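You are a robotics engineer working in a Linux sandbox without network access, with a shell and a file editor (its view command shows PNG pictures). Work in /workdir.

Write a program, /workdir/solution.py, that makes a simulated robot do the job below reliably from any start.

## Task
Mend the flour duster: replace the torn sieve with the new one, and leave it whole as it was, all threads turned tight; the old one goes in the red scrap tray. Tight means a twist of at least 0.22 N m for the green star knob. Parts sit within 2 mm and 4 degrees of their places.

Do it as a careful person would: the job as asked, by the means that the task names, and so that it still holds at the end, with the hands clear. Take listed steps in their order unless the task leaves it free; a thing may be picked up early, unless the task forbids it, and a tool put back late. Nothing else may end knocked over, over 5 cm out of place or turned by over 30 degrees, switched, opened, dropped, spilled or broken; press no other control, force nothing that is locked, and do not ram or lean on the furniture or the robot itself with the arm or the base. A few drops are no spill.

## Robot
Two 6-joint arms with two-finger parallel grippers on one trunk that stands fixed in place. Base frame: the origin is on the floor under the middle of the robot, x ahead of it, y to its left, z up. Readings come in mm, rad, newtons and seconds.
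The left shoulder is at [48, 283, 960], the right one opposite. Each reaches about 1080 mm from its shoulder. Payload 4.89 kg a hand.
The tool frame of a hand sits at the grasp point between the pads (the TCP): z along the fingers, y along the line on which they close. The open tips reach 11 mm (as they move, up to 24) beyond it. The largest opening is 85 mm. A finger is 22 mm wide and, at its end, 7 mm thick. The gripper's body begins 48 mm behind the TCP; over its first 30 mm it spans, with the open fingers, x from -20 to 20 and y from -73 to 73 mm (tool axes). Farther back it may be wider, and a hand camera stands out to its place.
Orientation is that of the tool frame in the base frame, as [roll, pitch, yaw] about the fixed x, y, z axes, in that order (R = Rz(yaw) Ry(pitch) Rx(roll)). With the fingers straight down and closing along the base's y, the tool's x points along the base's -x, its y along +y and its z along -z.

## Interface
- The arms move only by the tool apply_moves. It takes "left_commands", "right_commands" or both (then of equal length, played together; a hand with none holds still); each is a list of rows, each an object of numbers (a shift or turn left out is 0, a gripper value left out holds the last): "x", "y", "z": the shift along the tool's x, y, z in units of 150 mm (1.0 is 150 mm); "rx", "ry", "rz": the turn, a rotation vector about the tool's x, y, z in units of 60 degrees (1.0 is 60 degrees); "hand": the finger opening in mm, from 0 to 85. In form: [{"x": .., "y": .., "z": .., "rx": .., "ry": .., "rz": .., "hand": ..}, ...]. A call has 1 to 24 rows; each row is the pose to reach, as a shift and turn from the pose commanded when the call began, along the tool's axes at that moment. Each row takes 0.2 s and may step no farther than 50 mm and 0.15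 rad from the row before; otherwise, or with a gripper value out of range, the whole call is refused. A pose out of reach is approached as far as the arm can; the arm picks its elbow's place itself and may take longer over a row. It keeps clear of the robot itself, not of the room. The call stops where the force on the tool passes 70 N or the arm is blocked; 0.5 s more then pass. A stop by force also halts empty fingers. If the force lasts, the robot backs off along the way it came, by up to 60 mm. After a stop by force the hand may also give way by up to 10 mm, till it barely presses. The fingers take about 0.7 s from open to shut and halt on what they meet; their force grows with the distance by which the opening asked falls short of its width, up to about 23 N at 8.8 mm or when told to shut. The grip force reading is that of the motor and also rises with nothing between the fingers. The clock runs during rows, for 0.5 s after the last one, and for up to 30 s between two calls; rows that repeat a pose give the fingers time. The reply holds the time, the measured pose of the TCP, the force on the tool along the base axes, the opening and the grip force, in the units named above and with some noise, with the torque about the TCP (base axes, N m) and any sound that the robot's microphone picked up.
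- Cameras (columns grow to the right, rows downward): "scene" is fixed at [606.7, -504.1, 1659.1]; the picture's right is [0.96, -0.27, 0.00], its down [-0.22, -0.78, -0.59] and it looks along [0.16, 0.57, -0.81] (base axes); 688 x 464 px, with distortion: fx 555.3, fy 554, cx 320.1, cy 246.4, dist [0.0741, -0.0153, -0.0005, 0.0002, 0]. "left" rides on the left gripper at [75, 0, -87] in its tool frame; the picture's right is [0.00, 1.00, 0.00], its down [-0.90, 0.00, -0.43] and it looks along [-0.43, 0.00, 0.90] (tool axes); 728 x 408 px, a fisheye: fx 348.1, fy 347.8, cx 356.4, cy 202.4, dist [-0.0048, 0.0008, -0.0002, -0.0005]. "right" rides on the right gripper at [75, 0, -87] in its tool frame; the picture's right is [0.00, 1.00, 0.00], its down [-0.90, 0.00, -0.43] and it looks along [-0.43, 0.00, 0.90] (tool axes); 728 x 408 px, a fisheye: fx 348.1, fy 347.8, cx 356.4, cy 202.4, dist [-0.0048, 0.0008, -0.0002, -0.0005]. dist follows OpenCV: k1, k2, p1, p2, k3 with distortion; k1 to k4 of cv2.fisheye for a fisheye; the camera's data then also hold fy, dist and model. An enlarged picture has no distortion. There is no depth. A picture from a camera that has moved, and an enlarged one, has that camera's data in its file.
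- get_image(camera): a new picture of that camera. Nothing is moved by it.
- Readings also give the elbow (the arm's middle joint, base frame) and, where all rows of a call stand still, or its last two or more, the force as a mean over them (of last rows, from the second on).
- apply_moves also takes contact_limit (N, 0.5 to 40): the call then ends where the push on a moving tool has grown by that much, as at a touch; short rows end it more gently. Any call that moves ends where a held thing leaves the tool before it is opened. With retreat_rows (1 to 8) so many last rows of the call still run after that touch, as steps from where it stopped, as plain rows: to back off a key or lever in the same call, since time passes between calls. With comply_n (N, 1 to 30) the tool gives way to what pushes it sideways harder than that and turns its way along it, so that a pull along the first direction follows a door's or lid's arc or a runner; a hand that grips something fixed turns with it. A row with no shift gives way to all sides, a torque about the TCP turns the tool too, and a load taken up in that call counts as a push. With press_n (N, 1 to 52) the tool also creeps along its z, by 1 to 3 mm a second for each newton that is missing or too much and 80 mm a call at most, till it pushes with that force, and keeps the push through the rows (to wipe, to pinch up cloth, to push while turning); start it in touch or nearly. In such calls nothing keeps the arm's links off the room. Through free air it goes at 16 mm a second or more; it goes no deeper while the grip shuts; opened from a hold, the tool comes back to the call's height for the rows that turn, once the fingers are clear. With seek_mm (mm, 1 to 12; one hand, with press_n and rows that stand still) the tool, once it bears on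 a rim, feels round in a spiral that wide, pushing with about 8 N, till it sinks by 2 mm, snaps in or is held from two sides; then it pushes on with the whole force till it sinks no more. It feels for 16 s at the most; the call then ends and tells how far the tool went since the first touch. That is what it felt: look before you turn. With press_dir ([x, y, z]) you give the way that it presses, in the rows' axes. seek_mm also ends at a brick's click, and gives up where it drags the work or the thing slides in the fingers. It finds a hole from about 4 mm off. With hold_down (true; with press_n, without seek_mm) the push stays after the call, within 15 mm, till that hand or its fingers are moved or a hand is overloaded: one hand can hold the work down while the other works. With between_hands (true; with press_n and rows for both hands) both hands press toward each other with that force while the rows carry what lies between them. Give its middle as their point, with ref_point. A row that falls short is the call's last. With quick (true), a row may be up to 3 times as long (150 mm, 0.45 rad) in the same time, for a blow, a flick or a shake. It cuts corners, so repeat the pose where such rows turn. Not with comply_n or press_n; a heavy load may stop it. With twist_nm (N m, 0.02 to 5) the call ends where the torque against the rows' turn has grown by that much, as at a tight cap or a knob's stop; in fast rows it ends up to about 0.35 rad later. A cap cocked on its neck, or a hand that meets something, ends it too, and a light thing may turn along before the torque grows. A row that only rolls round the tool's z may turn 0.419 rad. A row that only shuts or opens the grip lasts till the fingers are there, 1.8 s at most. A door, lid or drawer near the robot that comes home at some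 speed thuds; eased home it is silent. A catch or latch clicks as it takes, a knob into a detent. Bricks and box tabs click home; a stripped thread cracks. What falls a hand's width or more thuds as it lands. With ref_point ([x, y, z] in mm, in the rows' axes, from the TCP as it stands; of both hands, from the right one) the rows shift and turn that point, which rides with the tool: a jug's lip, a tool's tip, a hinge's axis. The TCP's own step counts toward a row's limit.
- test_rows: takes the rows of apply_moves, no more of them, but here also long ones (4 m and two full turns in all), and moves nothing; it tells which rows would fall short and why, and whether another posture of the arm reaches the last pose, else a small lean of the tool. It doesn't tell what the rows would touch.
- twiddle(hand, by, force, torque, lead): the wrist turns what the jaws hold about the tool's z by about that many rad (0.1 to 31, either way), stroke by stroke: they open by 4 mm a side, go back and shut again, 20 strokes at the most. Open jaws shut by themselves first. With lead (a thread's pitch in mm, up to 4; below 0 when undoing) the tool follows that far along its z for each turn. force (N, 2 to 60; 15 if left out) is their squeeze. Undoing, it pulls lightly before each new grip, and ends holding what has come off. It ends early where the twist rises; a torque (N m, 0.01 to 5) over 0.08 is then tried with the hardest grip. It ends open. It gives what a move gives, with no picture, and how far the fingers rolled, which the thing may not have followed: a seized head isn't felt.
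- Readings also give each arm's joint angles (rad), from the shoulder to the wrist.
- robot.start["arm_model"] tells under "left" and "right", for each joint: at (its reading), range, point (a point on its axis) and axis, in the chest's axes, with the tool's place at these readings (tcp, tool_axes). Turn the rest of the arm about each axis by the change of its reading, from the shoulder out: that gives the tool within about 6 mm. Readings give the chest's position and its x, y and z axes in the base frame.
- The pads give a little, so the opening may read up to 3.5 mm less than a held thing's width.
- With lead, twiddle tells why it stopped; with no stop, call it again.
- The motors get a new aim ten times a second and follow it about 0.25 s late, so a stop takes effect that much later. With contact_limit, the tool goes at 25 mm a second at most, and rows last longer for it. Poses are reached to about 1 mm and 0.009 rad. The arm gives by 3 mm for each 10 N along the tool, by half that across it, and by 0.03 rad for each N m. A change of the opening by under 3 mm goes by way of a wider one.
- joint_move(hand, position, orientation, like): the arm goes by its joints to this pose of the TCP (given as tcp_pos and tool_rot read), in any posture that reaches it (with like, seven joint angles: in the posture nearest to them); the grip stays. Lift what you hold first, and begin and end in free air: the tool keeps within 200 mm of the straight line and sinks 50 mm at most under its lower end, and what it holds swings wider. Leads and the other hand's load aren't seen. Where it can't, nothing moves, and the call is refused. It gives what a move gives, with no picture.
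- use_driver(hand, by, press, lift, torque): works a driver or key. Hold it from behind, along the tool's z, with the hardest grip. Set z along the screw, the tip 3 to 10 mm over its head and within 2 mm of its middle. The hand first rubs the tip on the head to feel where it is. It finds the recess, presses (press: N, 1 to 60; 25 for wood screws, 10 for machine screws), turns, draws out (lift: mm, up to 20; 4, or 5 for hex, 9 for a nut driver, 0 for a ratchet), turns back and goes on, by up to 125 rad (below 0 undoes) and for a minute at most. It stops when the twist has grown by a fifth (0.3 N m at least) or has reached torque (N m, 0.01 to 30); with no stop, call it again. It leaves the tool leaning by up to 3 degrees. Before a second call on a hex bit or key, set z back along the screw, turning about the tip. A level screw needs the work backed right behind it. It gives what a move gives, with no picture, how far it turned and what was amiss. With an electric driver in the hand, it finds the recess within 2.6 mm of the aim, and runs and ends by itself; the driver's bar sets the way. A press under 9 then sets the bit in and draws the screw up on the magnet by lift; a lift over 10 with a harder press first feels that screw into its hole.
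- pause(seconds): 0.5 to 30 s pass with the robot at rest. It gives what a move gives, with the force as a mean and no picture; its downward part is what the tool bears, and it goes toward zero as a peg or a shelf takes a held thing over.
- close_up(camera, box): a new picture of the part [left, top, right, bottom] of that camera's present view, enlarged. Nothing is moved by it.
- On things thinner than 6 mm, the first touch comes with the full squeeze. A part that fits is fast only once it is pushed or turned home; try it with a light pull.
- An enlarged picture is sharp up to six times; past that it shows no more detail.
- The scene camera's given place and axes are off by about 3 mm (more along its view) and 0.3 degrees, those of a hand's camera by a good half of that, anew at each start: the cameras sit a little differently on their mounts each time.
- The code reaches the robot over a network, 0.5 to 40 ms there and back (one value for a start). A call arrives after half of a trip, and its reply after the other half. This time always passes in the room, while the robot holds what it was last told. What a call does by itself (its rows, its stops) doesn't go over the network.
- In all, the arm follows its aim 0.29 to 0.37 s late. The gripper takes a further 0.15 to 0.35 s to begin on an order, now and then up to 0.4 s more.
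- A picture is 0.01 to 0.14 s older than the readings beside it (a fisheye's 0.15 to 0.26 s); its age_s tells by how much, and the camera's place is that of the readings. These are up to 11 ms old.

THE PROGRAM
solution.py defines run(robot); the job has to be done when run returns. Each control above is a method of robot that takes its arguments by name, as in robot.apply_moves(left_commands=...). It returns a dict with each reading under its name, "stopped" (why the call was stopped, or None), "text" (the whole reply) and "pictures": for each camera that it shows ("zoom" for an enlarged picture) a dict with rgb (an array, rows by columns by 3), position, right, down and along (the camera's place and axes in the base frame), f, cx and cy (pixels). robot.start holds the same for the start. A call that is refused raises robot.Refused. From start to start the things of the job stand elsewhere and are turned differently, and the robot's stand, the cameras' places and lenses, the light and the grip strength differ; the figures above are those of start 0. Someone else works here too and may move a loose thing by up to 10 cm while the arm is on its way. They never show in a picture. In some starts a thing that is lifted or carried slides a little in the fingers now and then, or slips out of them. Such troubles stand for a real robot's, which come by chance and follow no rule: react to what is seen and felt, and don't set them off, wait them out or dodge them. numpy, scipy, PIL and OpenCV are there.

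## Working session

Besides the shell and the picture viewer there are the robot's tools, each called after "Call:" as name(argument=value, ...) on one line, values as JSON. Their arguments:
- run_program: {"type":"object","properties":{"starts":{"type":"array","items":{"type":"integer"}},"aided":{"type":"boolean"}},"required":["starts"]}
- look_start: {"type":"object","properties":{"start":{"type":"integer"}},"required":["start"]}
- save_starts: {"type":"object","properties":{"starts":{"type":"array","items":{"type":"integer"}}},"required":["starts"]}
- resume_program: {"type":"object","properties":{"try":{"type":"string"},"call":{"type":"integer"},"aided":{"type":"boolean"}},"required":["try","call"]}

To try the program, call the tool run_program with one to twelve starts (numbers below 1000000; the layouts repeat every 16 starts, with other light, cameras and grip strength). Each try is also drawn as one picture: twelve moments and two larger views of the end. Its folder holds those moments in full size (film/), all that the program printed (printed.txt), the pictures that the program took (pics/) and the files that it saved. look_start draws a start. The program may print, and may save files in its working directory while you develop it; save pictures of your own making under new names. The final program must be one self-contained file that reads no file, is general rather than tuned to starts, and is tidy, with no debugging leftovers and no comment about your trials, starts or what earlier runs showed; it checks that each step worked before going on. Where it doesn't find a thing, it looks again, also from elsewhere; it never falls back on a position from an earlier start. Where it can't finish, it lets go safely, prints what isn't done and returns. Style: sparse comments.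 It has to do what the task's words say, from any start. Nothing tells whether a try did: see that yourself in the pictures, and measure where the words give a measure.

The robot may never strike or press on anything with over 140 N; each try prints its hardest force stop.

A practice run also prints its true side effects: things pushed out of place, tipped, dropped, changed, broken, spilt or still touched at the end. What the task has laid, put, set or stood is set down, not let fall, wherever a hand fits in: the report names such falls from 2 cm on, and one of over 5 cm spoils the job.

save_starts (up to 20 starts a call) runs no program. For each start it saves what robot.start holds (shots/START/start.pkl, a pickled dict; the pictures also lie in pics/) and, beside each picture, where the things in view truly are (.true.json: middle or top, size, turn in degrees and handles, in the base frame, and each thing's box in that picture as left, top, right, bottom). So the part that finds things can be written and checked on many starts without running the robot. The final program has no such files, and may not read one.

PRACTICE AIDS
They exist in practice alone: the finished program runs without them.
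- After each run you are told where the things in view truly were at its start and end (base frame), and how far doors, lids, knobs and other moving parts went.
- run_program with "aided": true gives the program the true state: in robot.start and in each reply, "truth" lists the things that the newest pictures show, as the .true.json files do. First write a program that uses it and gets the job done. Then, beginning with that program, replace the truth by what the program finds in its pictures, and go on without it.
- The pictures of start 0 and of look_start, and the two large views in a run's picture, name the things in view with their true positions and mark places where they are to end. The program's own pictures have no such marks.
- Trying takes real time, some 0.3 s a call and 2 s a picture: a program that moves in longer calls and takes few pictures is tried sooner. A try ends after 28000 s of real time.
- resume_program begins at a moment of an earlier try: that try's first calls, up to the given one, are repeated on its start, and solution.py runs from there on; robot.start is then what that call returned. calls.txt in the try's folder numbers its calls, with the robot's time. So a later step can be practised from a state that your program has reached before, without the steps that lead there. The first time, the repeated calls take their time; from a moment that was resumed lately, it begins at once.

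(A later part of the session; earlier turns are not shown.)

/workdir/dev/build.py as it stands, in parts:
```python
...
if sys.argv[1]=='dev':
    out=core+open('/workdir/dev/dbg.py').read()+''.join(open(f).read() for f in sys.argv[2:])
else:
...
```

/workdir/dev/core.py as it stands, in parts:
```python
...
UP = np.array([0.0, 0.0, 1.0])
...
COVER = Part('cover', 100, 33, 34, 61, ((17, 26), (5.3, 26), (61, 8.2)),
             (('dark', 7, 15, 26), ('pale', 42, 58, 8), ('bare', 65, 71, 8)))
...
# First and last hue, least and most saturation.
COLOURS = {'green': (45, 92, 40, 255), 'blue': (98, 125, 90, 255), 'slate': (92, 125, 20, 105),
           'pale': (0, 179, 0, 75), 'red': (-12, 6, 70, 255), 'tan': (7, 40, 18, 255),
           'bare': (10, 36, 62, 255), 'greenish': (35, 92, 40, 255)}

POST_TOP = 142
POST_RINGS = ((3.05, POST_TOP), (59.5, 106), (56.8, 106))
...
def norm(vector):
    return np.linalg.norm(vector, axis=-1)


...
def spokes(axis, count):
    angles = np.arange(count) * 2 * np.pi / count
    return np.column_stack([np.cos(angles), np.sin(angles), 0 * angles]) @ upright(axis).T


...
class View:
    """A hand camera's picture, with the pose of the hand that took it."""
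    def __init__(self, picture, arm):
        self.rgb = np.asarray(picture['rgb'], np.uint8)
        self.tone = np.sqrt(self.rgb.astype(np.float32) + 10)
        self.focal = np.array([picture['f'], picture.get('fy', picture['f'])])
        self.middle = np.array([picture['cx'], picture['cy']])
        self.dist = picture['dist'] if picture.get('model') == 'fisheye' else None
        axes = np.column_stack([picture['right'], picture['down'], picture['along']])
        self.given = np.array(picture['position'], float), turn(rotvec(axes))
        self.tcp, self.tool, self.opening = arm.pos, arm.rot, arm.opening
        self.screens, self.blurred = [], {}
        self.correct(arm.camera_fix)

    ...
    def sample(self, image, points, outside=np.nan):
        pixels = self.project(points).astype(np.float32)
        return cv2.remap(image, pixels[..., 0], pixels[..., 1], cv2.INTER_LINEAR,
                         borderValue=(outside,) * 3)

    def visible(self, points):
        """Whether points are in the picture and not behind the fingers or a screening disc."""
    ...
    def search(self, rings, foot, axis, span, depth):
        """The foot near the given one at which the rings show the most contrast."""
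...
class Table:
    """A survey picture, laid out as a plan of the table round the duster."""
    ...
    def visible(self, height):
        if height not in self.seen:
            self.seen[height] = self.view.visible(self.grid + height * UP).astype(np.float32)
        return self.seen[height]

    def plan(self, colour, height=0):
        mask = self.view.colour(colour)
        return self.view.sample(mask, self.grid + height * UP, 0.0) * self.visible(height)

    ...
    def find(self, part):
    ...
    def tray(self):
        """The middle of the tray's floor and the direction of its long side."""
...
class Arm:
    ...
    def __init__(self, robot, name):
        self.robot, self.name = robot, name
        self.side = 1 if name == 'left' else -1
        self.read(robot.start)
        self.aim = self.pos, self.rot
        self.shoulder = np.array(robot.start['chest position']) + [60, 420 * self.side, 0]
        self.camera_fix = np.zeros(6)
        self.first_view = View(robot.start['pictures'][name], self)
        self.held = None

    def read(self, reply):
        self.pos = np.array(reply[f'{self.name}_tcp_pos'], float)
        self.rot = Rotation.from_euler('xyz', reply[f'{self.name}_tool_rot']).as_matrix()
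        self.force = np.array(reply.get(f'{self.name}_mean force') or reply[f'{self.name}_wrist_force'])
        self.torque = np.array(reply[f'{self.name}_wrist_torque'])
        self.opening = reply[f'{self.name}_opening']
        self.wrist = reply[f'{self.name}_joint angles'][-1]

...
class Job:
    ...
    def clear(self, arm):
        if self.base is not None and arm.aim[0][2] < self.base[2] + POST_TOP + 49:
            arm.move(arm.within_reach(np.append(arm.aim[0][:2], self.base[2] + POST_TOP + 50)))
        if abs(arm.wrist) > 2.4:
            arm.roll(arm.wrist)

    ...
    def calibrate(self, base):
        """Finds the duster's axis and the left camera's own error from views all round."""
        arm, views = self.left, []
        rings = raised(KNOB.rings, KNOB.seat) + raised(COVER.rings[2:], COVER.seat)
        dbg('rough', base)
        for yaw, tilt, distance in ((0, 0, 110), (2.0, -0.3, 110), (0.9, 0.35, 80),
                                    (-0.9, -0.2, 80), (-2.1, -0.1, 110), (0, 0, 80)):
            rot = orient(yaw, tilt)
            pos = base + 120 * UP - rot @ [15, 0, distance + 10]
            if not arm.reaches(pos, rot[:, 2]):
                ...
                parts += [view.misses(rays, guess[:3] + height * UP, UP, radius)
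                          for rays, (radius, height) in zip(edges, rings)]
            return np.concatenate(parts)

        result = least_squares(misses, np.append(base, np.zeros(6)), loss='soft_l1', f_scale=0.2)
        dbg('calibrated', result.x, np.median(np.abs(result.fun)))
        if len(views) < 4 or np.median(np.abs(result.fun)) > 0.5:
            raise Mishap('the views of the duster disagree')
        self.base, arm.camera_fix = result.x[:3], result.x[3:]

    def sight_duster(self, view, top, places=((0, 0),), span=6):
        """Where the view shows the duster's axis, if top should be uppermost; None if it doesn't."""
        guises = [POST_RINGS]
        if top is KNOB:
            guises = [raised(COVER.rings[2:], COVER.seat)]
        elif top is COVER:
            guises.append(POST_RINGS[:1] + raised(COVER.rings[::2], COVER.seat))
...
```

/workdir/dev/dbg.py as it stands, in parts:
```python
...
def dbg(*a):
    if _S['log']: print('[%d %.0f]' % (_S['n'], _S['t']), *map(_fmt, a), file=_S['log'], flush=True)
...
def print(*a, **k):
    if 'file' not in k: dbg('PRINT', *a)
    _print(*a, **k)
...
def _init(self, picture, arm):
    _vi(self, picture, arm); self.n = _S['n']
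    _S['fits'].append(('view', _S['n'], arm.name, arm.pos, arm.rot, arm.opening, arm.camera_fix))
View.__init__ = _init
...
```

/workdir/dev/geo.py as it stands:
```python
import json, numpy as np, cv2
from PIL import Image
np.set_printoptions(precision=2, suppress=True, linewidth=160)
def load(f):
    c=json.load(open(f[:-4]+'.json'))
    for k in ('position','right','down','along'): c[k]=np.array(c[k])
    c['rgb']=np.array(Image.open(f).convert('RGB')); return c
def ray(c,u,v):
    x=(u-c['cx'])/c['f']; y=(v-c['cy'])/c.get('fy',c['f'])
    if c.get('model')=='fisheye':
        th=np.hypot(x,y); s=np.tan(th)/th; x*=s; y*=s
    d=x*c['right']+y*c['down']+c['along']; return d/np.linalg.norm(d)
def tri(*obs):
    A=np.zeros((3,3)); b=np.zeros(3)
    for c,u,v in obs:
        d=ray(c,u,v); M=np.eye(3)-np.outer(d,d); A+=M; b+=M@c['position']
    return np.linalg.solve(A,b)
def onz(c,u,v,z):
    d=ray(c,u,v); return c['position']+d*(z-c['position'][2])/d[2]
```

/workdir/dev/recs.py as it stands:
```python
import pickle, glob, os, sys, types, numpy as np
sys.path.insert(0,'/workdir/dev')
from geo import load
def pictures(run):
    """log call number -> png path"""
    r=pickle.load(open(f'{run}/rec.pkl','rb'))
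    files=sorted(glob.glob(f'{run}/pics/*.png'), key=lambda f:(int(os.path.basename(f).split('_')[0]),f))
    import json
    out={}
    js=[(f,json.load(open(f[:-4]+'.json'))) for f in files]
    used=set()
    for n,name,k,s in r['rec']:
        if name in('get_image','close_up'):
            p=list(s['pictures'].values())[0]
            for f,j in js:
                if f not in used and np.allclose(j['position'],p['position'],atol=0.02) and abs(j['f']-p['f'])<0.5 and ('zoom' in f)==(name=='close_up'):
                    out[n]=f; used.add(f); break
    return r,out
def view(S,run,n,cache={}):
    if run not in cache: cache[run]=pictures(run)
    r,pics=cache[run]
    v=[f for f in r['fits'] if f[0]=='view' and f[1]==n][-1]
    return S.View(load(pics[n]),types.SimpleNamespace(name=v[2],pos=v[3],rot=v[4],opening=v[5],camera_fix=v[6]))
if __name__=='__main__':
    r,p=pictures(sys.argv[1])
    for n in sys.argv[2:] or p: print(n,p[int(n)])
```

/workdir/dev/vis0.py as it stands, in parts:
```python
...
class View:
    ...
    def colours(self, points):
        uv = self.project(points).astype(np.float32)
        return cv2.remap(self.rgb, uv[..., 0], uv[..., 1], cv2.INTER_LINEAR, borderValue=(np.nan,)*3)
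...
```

View /tmp/c.png

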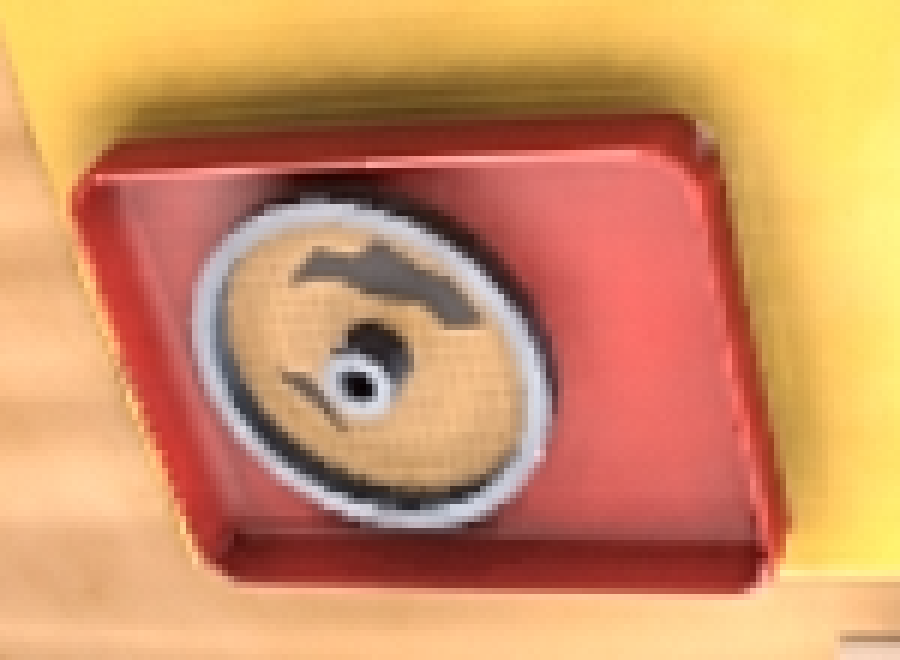

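```bash
cd /workdir && ls runs | sed 's/_start.*//' | sort | uniq -c | tr '\n' ' '; ls runs/032_start56; grep -n "find\|calibrated\|tray" runs/032_start56/log.txt | head -40; ls shots | wc -l; ls shots | tr '\n' ' '; ls shots/3 shots/3/pics; nproc
```

```text
      1 002       1 003       1 004       1 005       1 006       1 007       1 008       1 009       1 010       1 011       1 012       1 013       1 014       1 015       8 016       4 017       4 018       4 019      12 020       1 021       1 022       1 023      12 024       1 025       1 026       1 027      12 028      12 029      12 030      12 031      12 032      12 033 calls.txt
film
film.png
log.txt
pics
printed.txt
rec.pkl
solution.py
14:[26 35] calibrated [736.59 218.03 750.47   1.74  -0.23  -0.25  -1.78   0.03  -7.2 ] 0.110
15:[26 35] DONE find the duster
48:[89 158] find cover [578.5  606.02 750.47] 0.289
65:[114 193] find rotor [580.15 606.44 750.47] 0.283
82:[138 227] tray [877.5  -24.48] [182. 138.]
83:[138 227] find torn sieve [752.5  402.52 750.47] 0.204
99:[167 266] tray [877.41 -24.54] [182. 138.]
100:[167 266] find torn sieve [880.41  -7.54 750.47] 0.805
101:[167 266] DONE put the torn sieve in the tray
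102:[170 269] find new sieve [688.41 -77.54 750.47] 0.943
107:[180 282] find new sieve [702.41 -17.54 750.47] 0.961
133:[221 330] find rotor [664.48 470.5  750.47] 0.835
156:[254 370] find cover [804.3  416.42 750.47] 1.000
181:[293 414] find knob [671.05 376.03 750.47] 0.996
249:[417 605] tray [876.07 -24.74] [182. 138.]
250:[417 605] find torn sieve [879.07  -5.74 750.47] 0.802
251:[417 605] DONE check that the torn sieve lies in the tray
16
0 1 10 11 12 13 14 15 2 3 4 5 6 7 8 9 shots/3:
pics
start.pkl

shots/3/pics:
000_left.json
000_left.png
000_left.true.json
000_right.json
000_right.png
000_right.true.json
000_scene.json
000_scene.png
000_scene.true.json
2
```

```bash
cd /workdir && cat > dev/colours.py <<'E'
import sys,types,glob,re,pickle,os,numpy as np,cv2
sys.path.insert(0,'/workdir/dev')
from geo import load
def module(path='/workdir/dev/core.py',verbose=False):
    S=types.ModuleType('S'); S.log=[]
    S.dbg=lambda *a: (S.log.append(a), verbose and print('  ',*a)); exec(open(path).read(),S.__dict__); return S
def mkview(S,f,opening=85,fix=np.zeros(6),gain=None):
    c=load(f)
    if gain is not None: c['rgb']=gain(c['rgb'])
    axes=np.column_stack([c['right'],c['down'],c['along']])
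    return S.View(c,types.SimpleNamespace(pos=None,rot=None,opening=opening,camera_fix=fix)) if False else _v(S,c,axes,opening,fix,f)
CAM=np.column_stack([[0,1,0],[-.9,0,-.43],[-.43,0,.9]]); CAM=CAM/np.linalg.norm(CAM,axis=0)
def _v(S,c,axes,opening,fix,f):
    R=axes@CAM.T; p=c['position']-R@[75,0,-87]
    return S.View(c,types.SimpleNamespace(pos=p,rot=R,opening=opening,camera_fix=fix))
B033={68:(744,120),69:(845,247),70:(791,262),71:(731,153),72:(737,217),73:(831,305),74:(834,99),75:(772,273),76:(901,312),77:(847,113),78:(779,234),79:(732,124)}
def runs():
    out=[]
    for r in sorted(glob.glob('/workdir/runs/0*')):
        k=int(os.path.basename(r)[:3]); s=int(r.split('start')[-1])
        if k in(18,19,20,24,28,32):
            m=re.search(r'calibrated \[([^\]]*)\]',open(r+'/log.txt').read())
            if m: x=np.array(m.group(1).split(),float); out.append((r,s,x[:3],x[3:]))
        elif k==33: out.append((r,s,np.array([*B033[s],750.3]),np.zeros(6)))
    return out
E
cat > /tmp/u2.py <<'E'
import sys; sys.path.insert(0,'/workdir/dev')
from colours import *
S=module()
np.set_printoptions(precision=2,suppress=True,linewidth=220)
def band(v,foot,r0,r1,h):
    p=foot+h*S.UP+S.spokes(S.UP,40)[:,None]*np.linspace(r0,r1,5)[:,None]
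    ok=v.visible(p); x=v.sample(v.rgb,p,0)[ok]
    return np.median(x,0) if len(x) else np.full(3,np.nan)
res={}
for r,s,base,fix in runs():
    d=dict(cal=[],seen={})
    for f in sorted(glob.glob(r+'/pics/*_zoom.png'))[:4]:
        c=load(f)
        v=S.View(c,types.SimpleNamespace(pos=np.zeros(3),rot=np.eye(3),opening=85,camera_fix=fix))
        p=base+108*S.UP+S.spokes(S.UP,40)[:,None]*np.linspace(42,56,5)[:,None]
        d['cal'].append(np.median(v.sample(v.rgb,p,0).reshape(-1,3),0))
    for f in sorted(glob.glob(r+'/pics/*_left.png'))[3:]:
        v=mkview(S,f,fix=fix)
        try: T=S.Table(v,base)
        except S.Mishap: continue
        d['seen'].setdefault('mat',[]).append(np.median(v.sample(v.rgb,T.grid,0)[T.mat&(T.plan('bare')>.5)],0))
        red=T.plan('red')>.5
        d['seen'].setdefault('tray',[]).append(np.median(v.sample(v.rgb,T.grid,0)[red&T.mat],0))
        for part in (S.KNOB,S.COVER,S.ROTOR,S.TORN,S.NEW):
            foot=T.find(part); sc=S.log[-1][-1]
            if s==74 and part is S.TORN and int(f.split('/')[-1][:3])>190: foot=np.array([872,-195,750.])
            if foot is None: continue
            d['seen'].setdefault(part.name+' score',[]).append(sc)
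            for i,m in enumerate(part.marks): d['seen'].setdefault(f'{part.name} {i}',[]).append(band(v,foot,*m[1:]))
    res[r,s]=d
    print(r[-11:],np.array(d['cal']).astype(int).tolist(),flush=True)
pickle.dump(res,open('/tmp/cols.pkl','wb'))
E
time python /tmp/u2.py
```

```text
/018_start2 [[204, 216, 236], [176, 183, 197], [158, 168, 180], [168, 175, 190]]
/018_start3 [[192, 204, 225], [140, 146, 160], [151, 157, 173], [134, 141, 153]]
/018_start5 [[190, 201, 212], [155, 161, 169], [148, 154, 162], [134, 140, 147]]
/018_start7 [[166, 174, 185], [147, 152, 161], [126, 134, 141], [151, 158, 166]]
019_start16 [[160, 170, 188], [132, 137, 150], [128, 135, 149], [122, 128, 141]]
019_start17 [[172, 177, 187], [150, 153, 161], [138, 140, 149], [135, 138, 145]]
019_start19 [[209, 209, 221], [154, 152, 158], [149, 148, 154], [147, 144, 149]]
019_start28 [[210, 217, 228], [138, 142, 148], [143, 149, 153], [135, 138, 145]]
020_start18 [[224, 235, 243], [163, 168, 173], [155, 163, 168], [172, 180, 186]]
020_start20 [[151, 157, 169], [116, 121, 129], [113, 121, 129], [106, 112, 120]]
020_start21 [[196, 202, 214], [141, 142, 148], [140, 142, 149], [154, 156, 163]]
020_start22 [[194, 209, 228], [144, 155, 168], [146, 157, 171], [162, 174, 191]]
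020_start23 [[160, 181, 200], [130, 146, 160], [112, 129, 141], [120, 137, 151]]
020_start24 [[192, 200, 221], [143, 147, 159], [155, 162, 175], [156, 161, 175]]
020_start25 [[204, 227, 254], [159, 175, 201], [158, 174, 201], [160, 178, 205]]
020_start26 [[172, 189, 208], [132, 145, 157], [145, 160, 172], [138, 151, 163]]
020_start27 [[180, 185, 199], [138, 141, 149], [133, 136, 146], [128, 131, 139]]
020_start29 [[188, 200, 219], [144, 151, 163], [143, 152, 163], [135, 142, 152]]
020_start30 [[195, 220, 250], [153, 172, 193], [147, 166, 189], [147, 167, 188]]
020_start31 [[153, 158, 170], [139, 143, 152], [135, 139, 149], [122, 127, 134]]
024_start32 [[185, 194, 214], [148, 154, 166], [135, 141, 151], [149, 155, 169]]
024_start33 [[175, 183, 201], [130, 135, 146], [120, 127, 136], [131, 135, 147]]
024_start34 [[202, 210, 227], [154, 157, 170], [142, 148, 157], [152, 155, 169]]
024_start35 [[186, 186, 196], [133, 132, 137], [148, 149, 155], [129, 128, 133]]
024_start36 [[151, 155, 169], [125, 128, 139], [111, 117, 125], [119, 123, 133]]
024_start37 [[183, 195, 215], [136, 144, 157], [147, 155, 169], [130, 137, 150]]
024_start38 [[185, 183, 196], [140, 137, 146], [153, 150, 161], [143, 140, 150]]
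Still running in the background as job /tmp/bash_jobs.1000/c00eaf8b4a45 (pid 8645).
```

```bash
tail -n +28 /tmp/bash_jobs.1000/c00eaf8b4a45/stdout; top -bn1 | head -12
```

```text
024_start39 [[150, 153, 163], [130, 132, 140], [114, 118, 125], [120, 122, 129]]
024_start40 [[157, 159, 169], [128, 128, 133], [124, 127, 133], [128, 129, 136]]
024_start41 [[203, 216, 232], [147, 155, 166], [164, 173, 186], [159, 168, 180]]
024_start42 [[202, 217, 234], [152, 163, 176], [172, 187, 199], [143, 153, 163]]
024_start43 [[168, 177, 195], [150, 158, 172], [138, 148, 161], [135, 142, 156]]
028_start44 [[203, 211, 234], [155, 161, 178], [155, 161, 176], [136, 141, 156]]
028_start45 [[195, 203, 218], [159, 163, 175], [152, 160, 168], [143, 148, 157]]
028_start46 [[152, 157, 165], [115, 119, 125], [111, 116, 120], [126, 130, 137]]
028_start47 [[149, 158, 171], [120, 124, 131], [113, 119, 127], [108, 113, 121]]
028_start48 [[190, 192, 203], [159, 160, 166], [148, 150, 155], [158, 160, 167]]
028_start49 [[200, 211, 225], [134, 142, 150], [137, 145, 154], [123, 130, 139]]
028_start50 [[186, 188, 195], [157, 156, 160], [147, 149, 152], [149, 149, 153]]
028_start51 [[168, 180, 198], [130, 140, 152], [126, 137, 149], [126, 136, 147]]
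028_start52 [[164, 172, 187], [135, 140, 149], [124, 133, 139], [133, 139, 150]]
028_start53 [[206, 199, 206], [160, 154, 160], [157, 152, 159], [169, 164, 170]]
028_start54 [[155, 165, 181], [123, 129, 140], [138, 146, 158], [135, 141, 153]]
028_start55 [[186, 187, 197], [145, 145, 150], [127, 128, 133], [147, 147, 154]]
032_start56 [[174, 181, 196], [132, 137, 146], [127, 134, 142], [132, 137, 146]]
032_start57 [[205, 214, 227], [145, 150, 158], [154, 160, 169], [149, 155, 163]]
032_start58 [[164, 177, 202], [127, 135, 150], [124, 133, 148], [117, 124, 138]]
032_start59 [[161, 161, 175], [118, 116, 124], [131, 130, 140], [136, 134, 144]]
032_start60 [[199, 206, 227], [143, 147, 161], [146, 151, 165], [140, 143, 156]]
032_start61 [[176, 188, 203], [130, 139, 150], [136, 146, 157], [124, 131, 142]]
032_start62 [[210, 223, 242], [150, 159, 171], [155, 165, 178], [145, 153, 166]]
032_start63 [[195, 213, 234], [156, 167, 181], [142, 154, 167], [147, 158, 171]]
032_start64 [[176, 183, 198], [139, 143, 154], [135, 141, 150], [148, 153, 165]]
032_start65 [[191, 202, 215], [138, 145, 154], [130, 137, 146], [127, 133, 141]]
032_start66 [[181, 189, 200], [134, 139, 145], [135, 143, 148], [125, 130, 137]]
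032_start67 [[180, 191, 213], [157, 165, 180], [138, 148, 164], [136, 143, 156]]
033_start68 [[156, 170, 187], [129, 139, 149], [114, 127, 133], [135, 147, 159]]
033_start69 [[204, 215, 234], [136, 142, 153], [144, 153, 164], [143, 150, 162]]
033_start70 [[198, 200, 215], [158, 158, 170], [158, 160, 171], [141, 143, 153]]
033_start71 [[191, 190, 197], [161, 159, 163], [142, 143, 146], [158, 156, 161]]
033_start72 [[182, 185, 198], [145, 144, 153], [141, 141, 148], [142, 142, 151]]
033_start73 [[211, 219, 229], [144, 147, 153], [161, 167, 174], [170, 175, 183]]
033_start74 [[223, 213, 213], [183, 172, 172], [184, 174, 173], [169, 158, 157]]
033_start75 [[175, 196, 212], [138, 153, 163], [124, 139, 149], [139, 154, 165]]
033_start76 [[154, 164, 179], [121, 130, 140], [119, 130, 140], [115, 123, 133]]
033_start77 [[186, 188, 201], [155, 154, 164], [154, 157, 163], [141, 140, 148]]
033_start78 [[139, 141, 151], [121, 121, 128], [122, 123, 131], [121, 122, 130]]
top - 06:16:36 up 12:04,  0 users,  load average: 1.07, 1.05, 1.00
Tasks: 83 total, 2 running, 81 sleep, 0 d-sleep, 0 stopped, 0 zombie
%Cpu(s): 48.8 us,  4.9 sy,  0.0 ni, 46.3 id,  0.0 wa,  0.0 hi,  0.0 si,  0.0 st 
MiB Mem :   3984.8 total,    421.1 free,   3493.6 used,    309.5 buff/cache     
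MiB Swap:      0.0 total,      0.0 free,      0.0 used.    491.2 avail Mem 

  PID USER      PR  NI    VIRT    RES    SHR S  %CPU  %MEM     TIME+ COMMAND
 8649 agent     20   0 3439948   2.8g  58836 R 103.8  72.7  26:54.50 python3.13
    1 root      10 -10   67336  14216  10152 S   0.0   0.3   4:10.98 process_a+
    2 root      20   0       0      0      0 S   0.0   0.0   0:00.01 kthreadd
    3 root      20   0       0      0      0 S   0.0   0.0   0:00.00 pool_work+
    4 root       0 -20       0      0      0 I   0.0   0.0   0:00.00 kworker/R+
```

```bash
sleep 45; cd /workdir; cat > /tmp/u3.py <<'E'
import pickle,numpy as np,cv2
np.set_printoptions(precision=2,suppress=True,linewidth=220)
res=pickle.load(open('/tmp/cols.pkl','rb'))
def hsv(x): return cv2.cvtColor(np.clip(x,0,255).astype(np.uint8)[None],cv2.COLOR_RGB2HSV)[0].astype(float)
keys=sorted({k for d in res.values() for k in d['seen']})
ref=np.array([0.96,1,1.07])
for k in keys:
    raw=[];nrm=[]
    for (r,s),d in res.items():
        c=np.array(d['cal'],float); g=np.median(c/c[:,1:2],0)
        for x in d['seen'].get(k,[]):
            raw.append(x); 
            if 'score' not in k: nrm.append(np.where(x>250,x,x*ref/g))
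    if 'score' in k: print(k,np.percentile(raw,[0,2,10,50])); continue
    for name,a in (('raw',raw),('nrm',nrm)):
        a=np.array(a,float); a=a[np.isfinite(a).all(1)]; h=hsv(a)
        if k=='tray': h[:,0]=(h[:,0]+90)%180-90
        print('%-14s %s n=%3d'%(k,name,len(a)),'H',np.percentile(h[:,0],[0,3,50,97,100]),'S',np.percentile(h[:,1],[0,3,50,97,100]),'V',np.percentile(h[:,2],[0,50,100]))
E
python /tmp/u3.py
```

```text
cover 0        raw n=407 H [  3.   103.18 111.   135.   162.  ] S [ 5.    9.   24.   53.82 62.  ] V [ 63.  95. 134.]
cover 0        nrm n=407 H [105. 107. 110. 113. 116.] S [15.   19.18 25.   30.   35.  ] V [ 64.  94. 131.]
cover 1        raw n=407 H [  0.    90.   109.   130.82 178.  ] S [ 0.    4.18 21.   43.46 48.  ] V [154. 223. 255.]
cover 1        nrm n=407 H [  0.    90.54 108.   112.   150.  ] S [ 0.    5.18 23.   28.   34.  ] V [156. 223. 255.]
cover 2        raw n=407 H [19. 20. 22. 25. 26.] S [105.   117.   135.   149.82 155.  ] V [151. 198. 252.]
cover 2        nrm n=407 H [20. 21. 22. 23. 24.] S [120. 127. 135. 145. 149.] V [155. 197. 252.]
cover score [0.48 0.93 0.99 1.  ]
knob 0         raw n=577 H [54. 64. 70. 75. 78.] S [ 67.    78.   105.   127.72 133.  ] V [ 90. 157. 205.]
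knob 0         nrm n=577 H [53. 68. 70. 72. 73.] S [ 77.  86. 107. 123. 129.] V [ 90. 157. 205.]
knob 1         raw n=577 H [19.   21.   22.   25.72 26.  ] S [123. 129. 146. 161. 167.] V [155. 206. 254.]
knob 1         nrm n=577 H [22. 22. 23. 23. 24.] S [126. 136. 146. 158. 162.] V [156. 205. 255.]
knob score [0.5  0.85 0.97 0.99]
mat            raw n=715 H [19. 21. 23. 26. 29.] S [118. 125. 143. 153. 162.] V [172. 223. 255.]
mat            nrm n=715 H [19. 22. 23. 24. 29.] S [114. 133. 142. 150. 156.] V [167. 222. 255.]
new sieve 0    raw n=412 H [106. 108. 110. 111. 111.] S [105. 118. 135. 149. 156.] V [158. 202. 248.]
new sieve 0    nrm n=412 H [106. 109. 110. 110. 111.] S [114.   123.   136.   146.67 152.  ] V [158. 201. 245.]
new sieve 1    raw n=412 H [  0.    35.06 111.   145.01 172.  ] S [ 0.    4.   18.   35.67 47.  ] V [173. 224. 255.]
new sieve 1    nrm n=412 H [  0. 105. 111. 114. 150.] S [ 0.    4.33 18.   22.67 28.  ] V [173. 223. 255.]
new sieve 2    raw n=412 H [107. 108. 110. 111. 112.] S [107.   120.   142.   155.67 163.  ] V [154. 202. 248.]
new sieve 2    nrm n=412 H [106. 109. 110. 110. 111.] S [119. 126. 142. 155. 161.] V [158. 201. 245.]
new sieve score [0.79 0.86 0.9  0.94]
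rotor 0        raw n=300 H [  0.   0.  19. 150. 173.] S [  0.     3.    21.    83.03 114.  ] V [ 37.   71.5 110. ]
rotor 0        nrm n=300 H [  0.     0.    21.   120.69 173.  ] S [  0.   3.  16.  80. 121.] V [ 37.  69. 107.]
rotor 1        raw n=300 H [11. 14. 22. 25. 26.] S [ 78.  81. 140. 158. 164.] V [103. 180. 241.]
rotor 1        nrm n=300 H [14. 15. 22. 23. 24.] S [ 73.    85.97 142.   153.   157.  ] V [ 97.  180.5 240. ]
rotor 2        raw n=300 H [11. 14. 22. 26. 27.] S [ 76.  81. 144. 159. 164.] V [ 90.  211.5 255. ]
rotor 2        nrm n=300 H [14. 15. 22. 24. 26.] S [ 70.    85.97 144.5  155.   158.  ] V [ 84. 212. 255.]
rotor score [0.41 0.44 0.8  0.84]
torn sieve 0   raw n=430 H [104.   106.   110.   123.26 159.  ] S [10.   18.   39.   58.13 64.  ] V [121. 174. 227.]
torn sieve 0   nrm n=430 H [106. 107. 109. 112. 114.] S [29.   30.87 39.   45.   49.  ] V [128.  174.5 235. ]
torn sieve 1   raw n=430 H [16.   16.87 19.   24.   26.  ] S [ 47.    52.87  77.    95.   102.  ] V [133. 173. 227.]
torn sieve 1   nrm n=430 H [17. 18. 19. 21. 22.] S [61. 66. 77. 88. 93.] V [130. 172. 228.]
torn sieve 2   raw n=430 H [101. 103. 107. 114. 156.] S [ 7.   19.87 43.   65.   70.  ] V [108. 174. 234.]
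torn sieve 2   nrm n=430 H [103. 104. 106. 108. 110.] S [32.   35.87 43.   49.   56.  ] V [116. 173. 242.]
torn sieve score [0.14 0.52 0.69 0.77]
tray           raw n=715 H [-4. -2.  0.  1.  2.] S [112. 116. 129. 148. 166.] V [119. 166. 237.]
tray           nrm n=715 H [-1. -1.  0.  1.  1.] S [117. 120. 128. 144. 157.] V [115. 166. 242.]
```

```bash
cd /workdir && python - <<'E'
p='dev/core.py'; s=open(p).read()
def rep(a,b):
    global s
    assert s.count(a)==1,(a,s.count(a)); s=s.replace(a,b)
rep("""        self.rgb = np.asarray(picture['rgb'], np.uint8)
        self.tone = np.sqrt(self.rgb.astype(np.float32) + 10)
""","""        raw = np.asarray(picture['rgb'], np.float32)
        self.rgb, self.tone = (raw * arm.balance).round().astype(np.uint8), np.sqrt(raw + 10)
""")
rep("""        self.camera_fix = np.zeros(6)
""","""        self.camera_fix, self.balance = np.zeros(6), np.ones(3)
""")
rep('''"""Finds the duster's axis and the left camera's own error from views all round."""''',
    '''"""Finds the duster's axis and the left camera's error and colour cast from views all round."""''')
rep("""        self.base, arm.camera_fix = result.x[:3], result.x[3:]
""","""        self.base, arm.camera_fix = result.x[:3], result.x[3:]
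        plate = self.base + (COVER.seat + 8) * UP + 50 * spokes(UP, 40)
        greys = np.concatenate([view.sample(view.rgb, plate[None], 0)[0, view.visible(plate)]
                                for view, _ in views]) + 1.0
        gain = PLATE_GREY / np.median(greys / greys.mean(1, keepdims=True), axis=0)
        arm.balance = gain / gain.max()
        dbg('balance', arm.balance)
""")
rep("""'greenish': (35, 92, 40, 255)}
""","""'greenish': (35, 92, 40, 255)}
PLATE_GREY = np.array([0.96, 1.0, 1.07])  # the cover's plate, to which pictures are balanced
""")
rep("'slate': (92, 125, 20, 105)","'slate': (88, 140, 12, 100)")
rep("'tan': (7, 40, 18, 255)","'tan': (7, 40, 28, 255)")
open(p,'w').write(s)
p='dev/colours.py'; s=open(p).read()
s=s.replace("def mkview(S,f,opening=85,fix=np.zeros(6),gain=None):","def mkview(S,f,opening=85,fix=np.zeros(6),gain=None,balance=np.ones(3)):")
s=s.replace("return S.View(c,types.SimpleNamespace(pos=None,rot=None,opening=opening,camera_fix=fix)) if False else _v(S,c,axes,opening,fix,f)","return _v(S,c,axes,opening,fix,balance)")
s=s.replace("def _v(S,c,axes,opening,fix,f):","def _v(S,c,axes,opening,fix,balance):").replace("camera_fix=fix))\nB033","camera_fix=fix,balance=balance))\nB033")
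open(p,'w').write(s)
p='dev/recs.py'; s=open(p).read()
s=s.replace("camera_fix=v[6]))","camera_fix=v[6],balance=v[7] if len(v)>7 else np.ones(3)))"); open(p,'w').write(s)
p='dev/dbg.py'; s=open(p).read()
s=s.replace("arm.opening, arm.camera_fix))","arm.opening, arm.camera_fix, arm.balance))"); open(p,'w').write(s)
E
cat > dev/findeval.py <<'E'
import sys; sys.path.insert(0,'/workdir/dev')
from colours import *
cv2.setNumThreads(1)
k,n,out=int(sys.argv[1]),int(sys.argv[2]),sys.argv[3]
S=module(); cols=pickle.load(open('/tmp/cols.pkl','rb')); res=[]
for r,s,base,fix in runs()[k::n]:
    c=np.array(cols[r,s]['cal'],float); g=S.PLATE_GREY/np.median(c/c.mean(1,keepdims=True),0); g/=g.max()
    for f in sorted(glob.glob(r+'/pics/*_left.png'))[3:]:
        v=mkview(S,f,fix=fix,balance=g); d=dict(f=f,base=base)
        try: T=S.Table(v,base)
        except S.Mishap: continue
        d['mat']=T.mat.sum()*4
        try: T.tray(); 
        except S.Mishap: pass
        if S.log and S.log[-1][0]=='tray': d['tray']=[np.array(x) for x in S.log[-1][1:]]
        for part in (S.KNOB,S.COVER,S.ROTOR,S.TORN,S.NEW):
            T.find(part); d[part.name]=(float(S.log[-1][-1]),S.log[-1][-2].copy())
        S.log.clear(); res.append(d)
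    pickle.dump(res,open(f'{out}{k}.pkl','wb'))
E
export OMP_NUM_THREADS=1 OPENBLAS_NUM_THREADS=1
(nohup python dev/findeval.py 0 2 /tmp/fe > /tmp/fe0.log 2>&1 &) ; (nohup python dev/findeval.py 1 2 /tmp/fe > /tmp/fe1.log 2>&1 &) ; sleep 20; cat /tmp/fe0.log
```

```text
(no output)
```

Call:
save_starts(starts=[1000,1001,1002,1003,1004,1005,1006,1007,1008,1009,1010,1011,1012,1013,1014,1015,1016,1017,1018,1019])

```text
shots/1000: start.pkl, pics/000_scene.true.json, pics/000_right.true.json, pics/000_left.true.json
shots/1001: start.pkl, pics/000_scene.true.json, pics/000_right.true.json, pics/000_left.true.json
shots/1002: start.pkl, pics/000_scene.true.json, pics/000_right.true.json, pics/000_left.true.json
shots/1003: start.pkl, pics/000_scene.true.json, pics/000_right.true.json, pics/000_left.true.json
shots/1004: start.pkl, pics/000_scene.true.json, pics/000_right.true.json, pics/000_left.true.json
shots/1005: start.pkl, pics/000_scene.true.json, pics/000_right.true.json, pics/000_left.true.json
shots/1006: start.pkl, pics/000_scene.true.json, pics/000_right.true.json, pics/000_left.true.json
shots/1007: start.pkl, pics/000_scene.true.json, pics/000_right.true.json, pics/000_left.true.json
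shots/1008: start.pkl, pics/000_scene.true.json, pics/000_right.true.json, pics/000_left.true.json
shots/1009: start.pkl, pics/000_scene.true.json, pics/000_right.true.json, pics/000_left.true.json
shots/1010: start.pkl, pics/000_scene.true.json, pics/000_right.true.json, pics/000_left.true.json
shots/1011: start.pkl, pics/000_scene.true.json, pics/000_right.true.json, pics/000_left.true.json
shots/1012: start.pkl, pics/000_scene.true.json, pics/000_right.true.json, pics/000_left.true.json
shots/1013: start.pkl, pics/000_scene.true.json, pics/000_right.true.json, pics/000_left.true.json
shots/1014: start.pkl, pics/000_scene.true.json, pics/000_right.true.json, pics/000_left.true.json
shots/1015: start.pkl, pics/000_scene.true.json, pics/000_right.true.json, pics/000_left.true.json
shots/1016: start.pkl, pics/000_scene.true.json, pics/000_right.true.json, pics/000_left.true.json
shots/1017: start.pkl, pics/000_scene.true.json, pics/000_right.true.json, pics/000_left.true.json
shots/1018: start.pkl, pics/000_scene.true.json, pics/000_right.true.json, pics/000_left.true.json
shots/1019: start.pkl, pics/000_scene.true.json, pics/000_right.true.json, pics/000_left.true.json
```

Call:
save_starts(starts=[1020,1021,1022,1023,1024,1025,1026,1027,1028,1029,1030,1031,1032,1033,1034,1035,1036,1037,1038,1039])

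```text
shots/1020: start.pkl, pics/000_scene.true.json, pics/000_right.true.json, pics/000_left.true.json
shots/1021: start.pkl, pics/000_scene.true.json, pics/000_right.true.json, pics/000_left.true.json
shots/1022: start.pkl, pics/000_scene.true.json, pics/000_right.true.json, pics/000_left.true.json
shots/1023: start.pkl, pics/000_scene.true.json, pics/000_right.true.json, pics/000_left.true.json
shots/1024: start.pkl, pics/000_scene.true.json, pics/000_right.true.json, pics/000_left.true.json
shots/1025: start.pkl, pics/000_scene.true.json, pics/000_right.true.json, pics/000_left.true.json
shots/1026: start.pkl, pics/000_scene.true.json, pics/000_right.true.json, pics/000_left.true.json
shots/1027: start.pkl, pics/000_scene.true.json, pics/000_right.true.json, pics/000_left.true.json
shots/1028: start.pkl, pics/000_scene.true.json, pics/000_right.true.json, pics/000_left.true.json
shots/1029: start.pkl, pics/000_scene.true.json, pics/000_right.true.json, pics/000_left.true.json
shots/1030: start.pkl, pics/000_scene.true.json, pics/000_right.true.json, pics/000_left.true.json
shots/1031: start.pkl, pics/000_scene.true.json, pics/000_right.true.json, pics/000_left.true.json
shots/1032: start.pkl, pics/000_scene.true.json, pics/000_right.true.json, pics/000_left.true.json
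shots/1033: start.pkl, pics/000_scene.true.json, pics/000_right.true.json, pics/000_left.true.json
shots/1034: start.pkl, pics/000_scene.true.json, pics/000_right.true.json, pics/000_left.true.json
shots/1035: start.pkl, pics/000_scene.true.json, pics/000_right.true.json, pics/000_left.true.json
shots/1036: start.pkl, pics/000_scene.true.json, pics/000_right.true.json, pics/000_left.true.json
shots/1037: start.pkl, pics/000_scene.true.json, pics/000_right.true.json, pics/000_left.true.json
shots/1038: start.pkl, pics/000_scene.true.json, pics/000_right.true.json, pics/000_left.true.json
shots/1039: start.pkl, pics/000_scene.true.json, pics/000_right.true.json, pics/000_left.true.json
```

Call:
save_starts(starts=[1040,1041,1042,1043,1044,1045,1046,1047,1048,1049,1050,1051,1052,1053,1054,1055,1056,1057,1058,1059])

```text
shots/1040: start.pkl, pics/000_scene.true.json, pics/000_right.true.json, pics/000_left.true.json
shots/1041: start.pkl, pics/000_scene.true.json, pics/000_right.true.json, pics/000_left.true.json
shots/1042: start.pkl, pics/000_scene.true.json, pics/000_right.true.json, pics/000_left.true.json
shots/1043: start.pkl, pics/000_scene.true.json, pics/000_right.true.json, pics/000_left.true.json
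shots/1044: start.pkl, pics/000_scene.true.json, pics/000_right.true.json, pics/000_left.true.json
shots/1045: start.pkl, pics/000_scene.true.json, pics/000_right.true.json, pics/000_left.true.json
shots/1046: start.pkl, pics/000_scene.true.json, pics/000_right.true.json, pics/000_left.true.json
shots/1047: start.pkl, pics/000_scene.true.json, pics/000_right.true.json, pics/000_left.true.json
shots/1048: start.pkl, pics/000_scene.true.json, pics/000_right.true.json, pics/000_left.true.json
shots/1049: start.pkl, pics/000_scene.true.json, pics/000_right.true.json, pics/000_left.true.json
shots/1050: start.pkl, pics/000_scene.true.json, pics/000_right.true.json, pics/000_left.true.json
shots/1051: start.pkl, pics/000_scene.true.json, pics/000_right.true.json, pics/000_left.true.json
shots/1052: start.pkl, pics/000_scene.true.json, pics/000_right.true.json, pics/000_left.true.json
shots/1053: start.pkl, pics/000_scene.true.json, pics/000_right.true.json, pics/000_left.true.json
shots/1054: start.pkl, pics/000_scene.true.json, pics/000_right.true.json, pics/000_left.true.json
shots/1055: start.pkl, pics/000_scene.true.json, pics/000_right.true.json, pics/000_left.true.json
shots/1056: start.pkl, pics/000_scene.true.json, pics/000_right.true.json, pics/000_left.true.json
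shots/1057: start.pkl, pics/000_scene.true.json, pics/000_right.true.json, pics/000_left.true.json
shots/1058: start.pkl, pics/000_scene.true.json, pics/000_right.true.json, pics/000_left.true.json
shots/1059: start.pkl, pics/000_scene.true.json, pics/000_right.true.json, pics/000_left.true.json
```

Call:
save_starts(starts=[1060,1061,1062,1063,1064,1065,1066,1067,1068,1069,1070,1071,1072,1073,1074,1075,1076,1077,1078,1079])

```text
shots/1060: start.pkl, pics/000_scene.true.json, pics/000_right.true.json, pics/000_left.true.json
shots/1061: start.pkl, pics/000_scene.true.json, pics/000_right.true.json, pics/000_left.true.json
shots/1062: start.pkl, pics/000_scene.true.json, pics/000_right.true.json, pics/000_left.true.json
shots/1063: start.pkl, pics/000_scene.true.json, pics/000_right.true.json, pics/000_left.true.json
shots/1064: start.pkl, pics/000_scene.true.json, pics/000_right.true.json, pics/000_left.true.json
shots/1065: start.pkl, pics/000_scene.true.json, pics/000_right.true.json, pics/000_left.true.json
shots/1066: start.pkl, pics/000_scene.true.json, pics/000_right.true.json, pics/000_left.true.json
shots/1067: start.pkl, pics/000_scene.true.json, pics/000_right.true.json, pics/000_left.true.json
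shots/1068: start.pkl, pics/000_scene.true.json, pics/000_right.true.json, pics/000_left.true.json
shots/1069: start.pkl, pics/000_scene.true.json, pics/000_right.true.json, pics/000_left.true.json
shots/1070: start.pkl, pics/000_scene.true.json, pics/000_right.true.json, pics/000_left.true.json
shots/1071: start.pkl, pics/000_scene.true.json, pics/000_right.true.json, pics/000_left.true.json
shots/1072: start.pkl, pics/000_scene.true.json, pics/000_right.true.json, pics/000_left.true.json
shots/1073: start.pkl, pics/000_scene.true.json, pics/000_right.true.json, pics/000_left.true.json
shots/1074: start.pkl, pics/000_scene.true.json, pics/000_right.true.json, pics/000_left.true.json
shots/1075: start.pkl, pics/000_scene.true.json, pics/000_right.true.json, pics/000_left.true.json
shots/1076: start.pkl, pics/000_scene.true.json, pics/000_right.true.json, pics/000_left.true.json
shots/1077: start.pkl, pics/000_scene.true.json, pics/000_right.true.json, pics/000_left.true.json
shots/1078: start.pkl, pics/000_scene.true.json, pics/000_right.true.json, pics/000_left.true.json
shots/1079: start.pkl, pics/000_scene.true.json, pics/000_right.true.json, pics/000_left.true.json
```

Call:
save_starts(starts=[1080,1081,1082,1083,1084,1085,1086,1087,1088,1089,1090,1091,1092,1093,1094,1095,1096,1097,1098,1099])

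```text
shots/1080: start.pkl, pics/000_scene.true.json, pics/000_right.true.json, pics/000_left.true.json
shots/1081: start.pkl, pics/000_scene.true.json, pics/000_right.true.json, pics/000_left.true.json
shots/1082: start.pkl, pics/000_scene.true.json, pics/000_right.true.json, pics/000_left.true.json
shots/1083: start.pkl, pics/000_scene.true.json, pics/000_right.true.json, pics/000_left.true.json
shots/1084: start.pkl, pics/000_scene.true.json, pics/000_right.true.json, pics/000_left.true.json
shots/1085: start.pkl, pics/000_scene.true.json, pics/000_right.true.json, pics/000_left.true.json
shots/1086: start.pkl, pics/000_scene.true.json, pics/000_right.true.json, pics/000_left.true.json
shots/1087: start.pkl, pics/000_scene.true.json, pics/000_right.true.json, pics/000_left.true.json
shots/1088: start.pkl, pics/000_scene.true.json, pics/000_right.true.json, pics/000_left.true.json
shots/1089: start.pkl, pics/000_scene.true.json, pics/000_right.true.json, pics/000_left.true.json
shots/1090: start.pkl, pics/000_scene.true.json, pics/000_right.true.json, pics/000_left.true.json
shots/1091: start.pkl, pics/000_scene.true.json, pics/000_right.true.json, pics/000_left.true.json
shots/1092: start.pkl, pics/000_scene.true.json, pics/000_right.true.json, pics/000_left.true.json
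shots/1093: start.pkl, pics/000_scene.true.json, pics/000_right.true.json, pics/000_left.true.json
shots/1094: start.pkl, pics/000_scene.true.json, pics/000_right.true.json, pics/000_left.true.json
shots/1095: start.pkl, pics/000_scene.true.json, pics/000_right.true.json, pics/000_left.true.json
shots/1096: start.pkl, pics/000_scene.true.json, pics/000_right.true.json, pics/000_left.true.json
shots/1097: start.pkl, pics/000_scene.true.json, pics/000_right.true.json, pics/000_left.true.json
shots/1098: start.pkl, pics/000_scene.true.json, pics/000_right.true.json, pics/000_left.true.json
shots/1099: start.pkl, pics/000_scene.true.json, pics/000_right.true.json, pics/000_left.true.json
```

Call:
save_starts(starts=[1100,1101,1102,1103,1104,1105,1106,1107,1108,1109,1110,1111,1112,1113,1114,1115,1116,1117,1118,1119])

```text
shots/1100: start.pkl, pics/000_scene.true.json, pics/000_right.true.json, pics/000_left.true.json
shots/1101: start.pkl, pics/000_scene.true.json, pics/000_right.true.json, pics/000_left.true.json
shots/1102: start.pkl, pics/000_scene.true.json, pics/000_right.true.json, pics/000_left.true.json
shots/1103: start.pkl, pics/000_scene.true.json, pics/000_right.true.json, pics/000_left.true.json
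shots/1104: start.pkl, pics/000_scene.true.json, pics/000_right.true.json, pics/000_left.true.json
shots/1105: start.pkl, pics/000_scene.true.json, pics/000_right.true.json, pics/000_left.true.json
shots/1106: start.pkl, pics/000_scene.true.json, pics/000_right.true.json, pics/000_left.true.json
shots/1107: start.pkl, pics/000_scene.true.json, pics/000_right.true.json, pics/000_left.true.json
shots/1108: start.pkl, pics/000_scene.true.json, pics/000_right.true.json, pics/000_left.true.json
shots/1109: start.pkl, pics/000_scene.true.json, pics/000_right.true.json, pics/000_left.true.json
shots/1110: start.pkl, pics/000_scene.true.json, pics/000_right.true.json, pics/000_left.true.json
shots/1111: start.pkl, pics/000_scene.true.json, pics/000_right.true.json, pics/000_left.true.json
shots/1112: start.pkl, pics/000_scene.true.json, pics/000_right.true.json, pics/000_left.true.json
shots/1113: start.pkl, pics/000_scene.true.json, pics/000_right.true.json, pics/000_left.true.json
shots/1114: start.pkl, pics/000_scene.true.json, pics/000_right.true.json, pics/000_left.true.json
shots/1115: start.pkl, pics/000_scene.true.json, pics/000_right.true.json, pics/000_left.true.json
shots/1116: start.pkl, pics/000_scene.true.json, pics/000_right.true.json, pics/000_left.true.json
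shots/1117: start.pkl, pics/000_scene.true.json, pics/000_right.true.json, pics/000_left.true.json
shots/1118: start.pkl, pics/000_scene.true.json, pics/000_right.true.json, pics/000_left.true.json
shots/1119: start.pkl, pics/000_scene.true.json, pics/000_right.true.json, pics/000_left.true.json
```

Call:
save_starts(starts=[1120,1121,1122,1123,1124,1125,1126,1127,1128,1129,1130,1131,1132,1133,1134,1135,1136,1137,1138,1139])

```text
shots/1120: start.pkl, pics/000_scene.true.json, pics/000_right.true.json, pics/000_left.true.json
shots/1121: start.pkl, pics/000_scene.true.json, pics/000_right.true.json, pics/000_left.true.json
shots/1122: start.pkl, pics/000_scene.true.json, pics/000_right.true.json, pics/000_left.true.json
shots/1123: start.pkl, pics/000_scene.true.json, pics/000_right.true.json, pics/000_left.true.json
shots/1124: start.pkl, pics/000_scene.true.json, pics/000_right.true.json, pics/000_left.true.json
shots/1125: start.pkl, pics/000_scene.true.json, pics/000_right.true.json, pics/000_left.true.json
shots/1126: start.pkl, pics/000_scene.true.json, pics/000_right.true.json, pics/000_left.true.json
shots/1127: start.pkl, pics/000_scene.true.json, pics/000_right.true.json, pics/000_left.true.json
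shots/1128: start.pkl, pics/000_scene.true.json, pics/000_right.true.json, pics/000_left.true.json
shots/1129: start.pkl, pics/000_scene.true.json, pics/000_right.true.json, pics/000_left.true.json
shots/1130: start.pkl, pics/000_scene.true.json, pics/000_right.true.json, pics/000_left.true.json
shots/1131: start.pkl, pics/000_scene.true.json, pics/000_right.true.json, pics/000_left.true.json
shots/1132: start.pkl, pics/000_scene.true.json, pics/000_right.true.json, pics/000_left.true.json
shots/1133: start.pkl, pics/000_scene.true.json, pics/000_right.true.json, pics/000_left.true.json
shots/1134: start.pkl, pics/000_scene.true.json, pics/000_right.true.json, pics/000_left.true.json
shots/1135: start.pkl, pics/000_scene.true.json, pics/000_right.true.json, pics/000_left.true.json
shots/1136: start.pkl, pics/000_scene.true.json, pics/000_right.true.json, pics/000_left.true.json
shots/1137: start.pkl, pics/000_scene.true.json, pics/000_right.true.json, pics/000_left.true.json
shots/1138: start.pkl, pics/000_scene.true.json, pics/000_right.true.json, pics/000_left.true.json
shots/1139: start.pkl, pics/000_scene.true.json, pics/000_right.true.json, pics/000_left.true.json
```

Call:
save_starts(starts=[1140,1141,1142,1143,1144,1145,1146,1147,1148,1149,1150,1151,1152,1153,1154,1155,1156,1157,1158,1159])

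```text
shots/1140: start.pkl, pics/000_scene.true.json, pics/000_right.true.json, pics/000_left.true.json
shots/1141: start.pkl, pics/000_scene.true.json, pics/000_right.true.json, pics/000_left.true.json
shots/1142: start.pkl, pics/000_scene.true.json, pics/000_right.true.json, pics/000_left.true.json
shots/1143: start.pkl, pics/000_scene.true.json, pics/000_right.true.json, pics/000_left.true.json
shots/1144: start.pkl, pics/000_scene.true.json, pics/000_right.true.json, pics/000_left.true.json
shots/1145: start.pkl, pics/000_scene.true.json, pics/000_right.true.json, pics/000_left.true.json
shots/1146: start.pkl, pics/000_scene.true.json, pics/000_right.true.json, pics/000_left.true.json
shots/1147: start.pkl, pics/000_scene.true.json, pics/000_right.true.json, pics/000_left.true.json
shots/1148: start.pkl, pics/000_scene.true.json, pics/000_right.true.json, pics/000_left.true.json
shots/1149: start.pkl, pics/000_scene.true.json, pics/000_right.true.json, pics/000_left.true.json
shots/1150: start.pkl, pics/000_scene.true.json, pics/000_right.true.json, pics/000_left.true.json
shots/1151: start.pkl, pics/000_scene.true.json, pics/000_right.true.json, pics/000_left.true.json
shots/1152: start.pkl, pics/000_scene.true.json, pics/000_right.true.json, pics/000_left.true.json
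shots/1153: start.pkl, pics/000_scene.true.json, pics/000_right.true.json, pics/000_left.true.json
shots/1154: start.pkl, pics/000_scene.true.json, pics/000_right.true.json, pics/000_left.true.json
shots/1155: start.pkl, pics/000_scene.true.json, pics/000_right.true.json, pics/000_left.true.json
shots/1156: start.pkl, pics/000_scene.true.json, pics/000_right.true.json, pics/000_left.true.json
shots/1157: start.pkl, pics/000_scene.true.json, pics/000_right.true.json, pics/000_left.true.json
shots/1158: start.pkl, pics/000_scene.true.json, pics/000_right.true.json, pics/000_left.true.json
shots/1159: start.pkl, pics/000_scene.true.json, pics/000_right.true.json, pics/000_left.true.json
```

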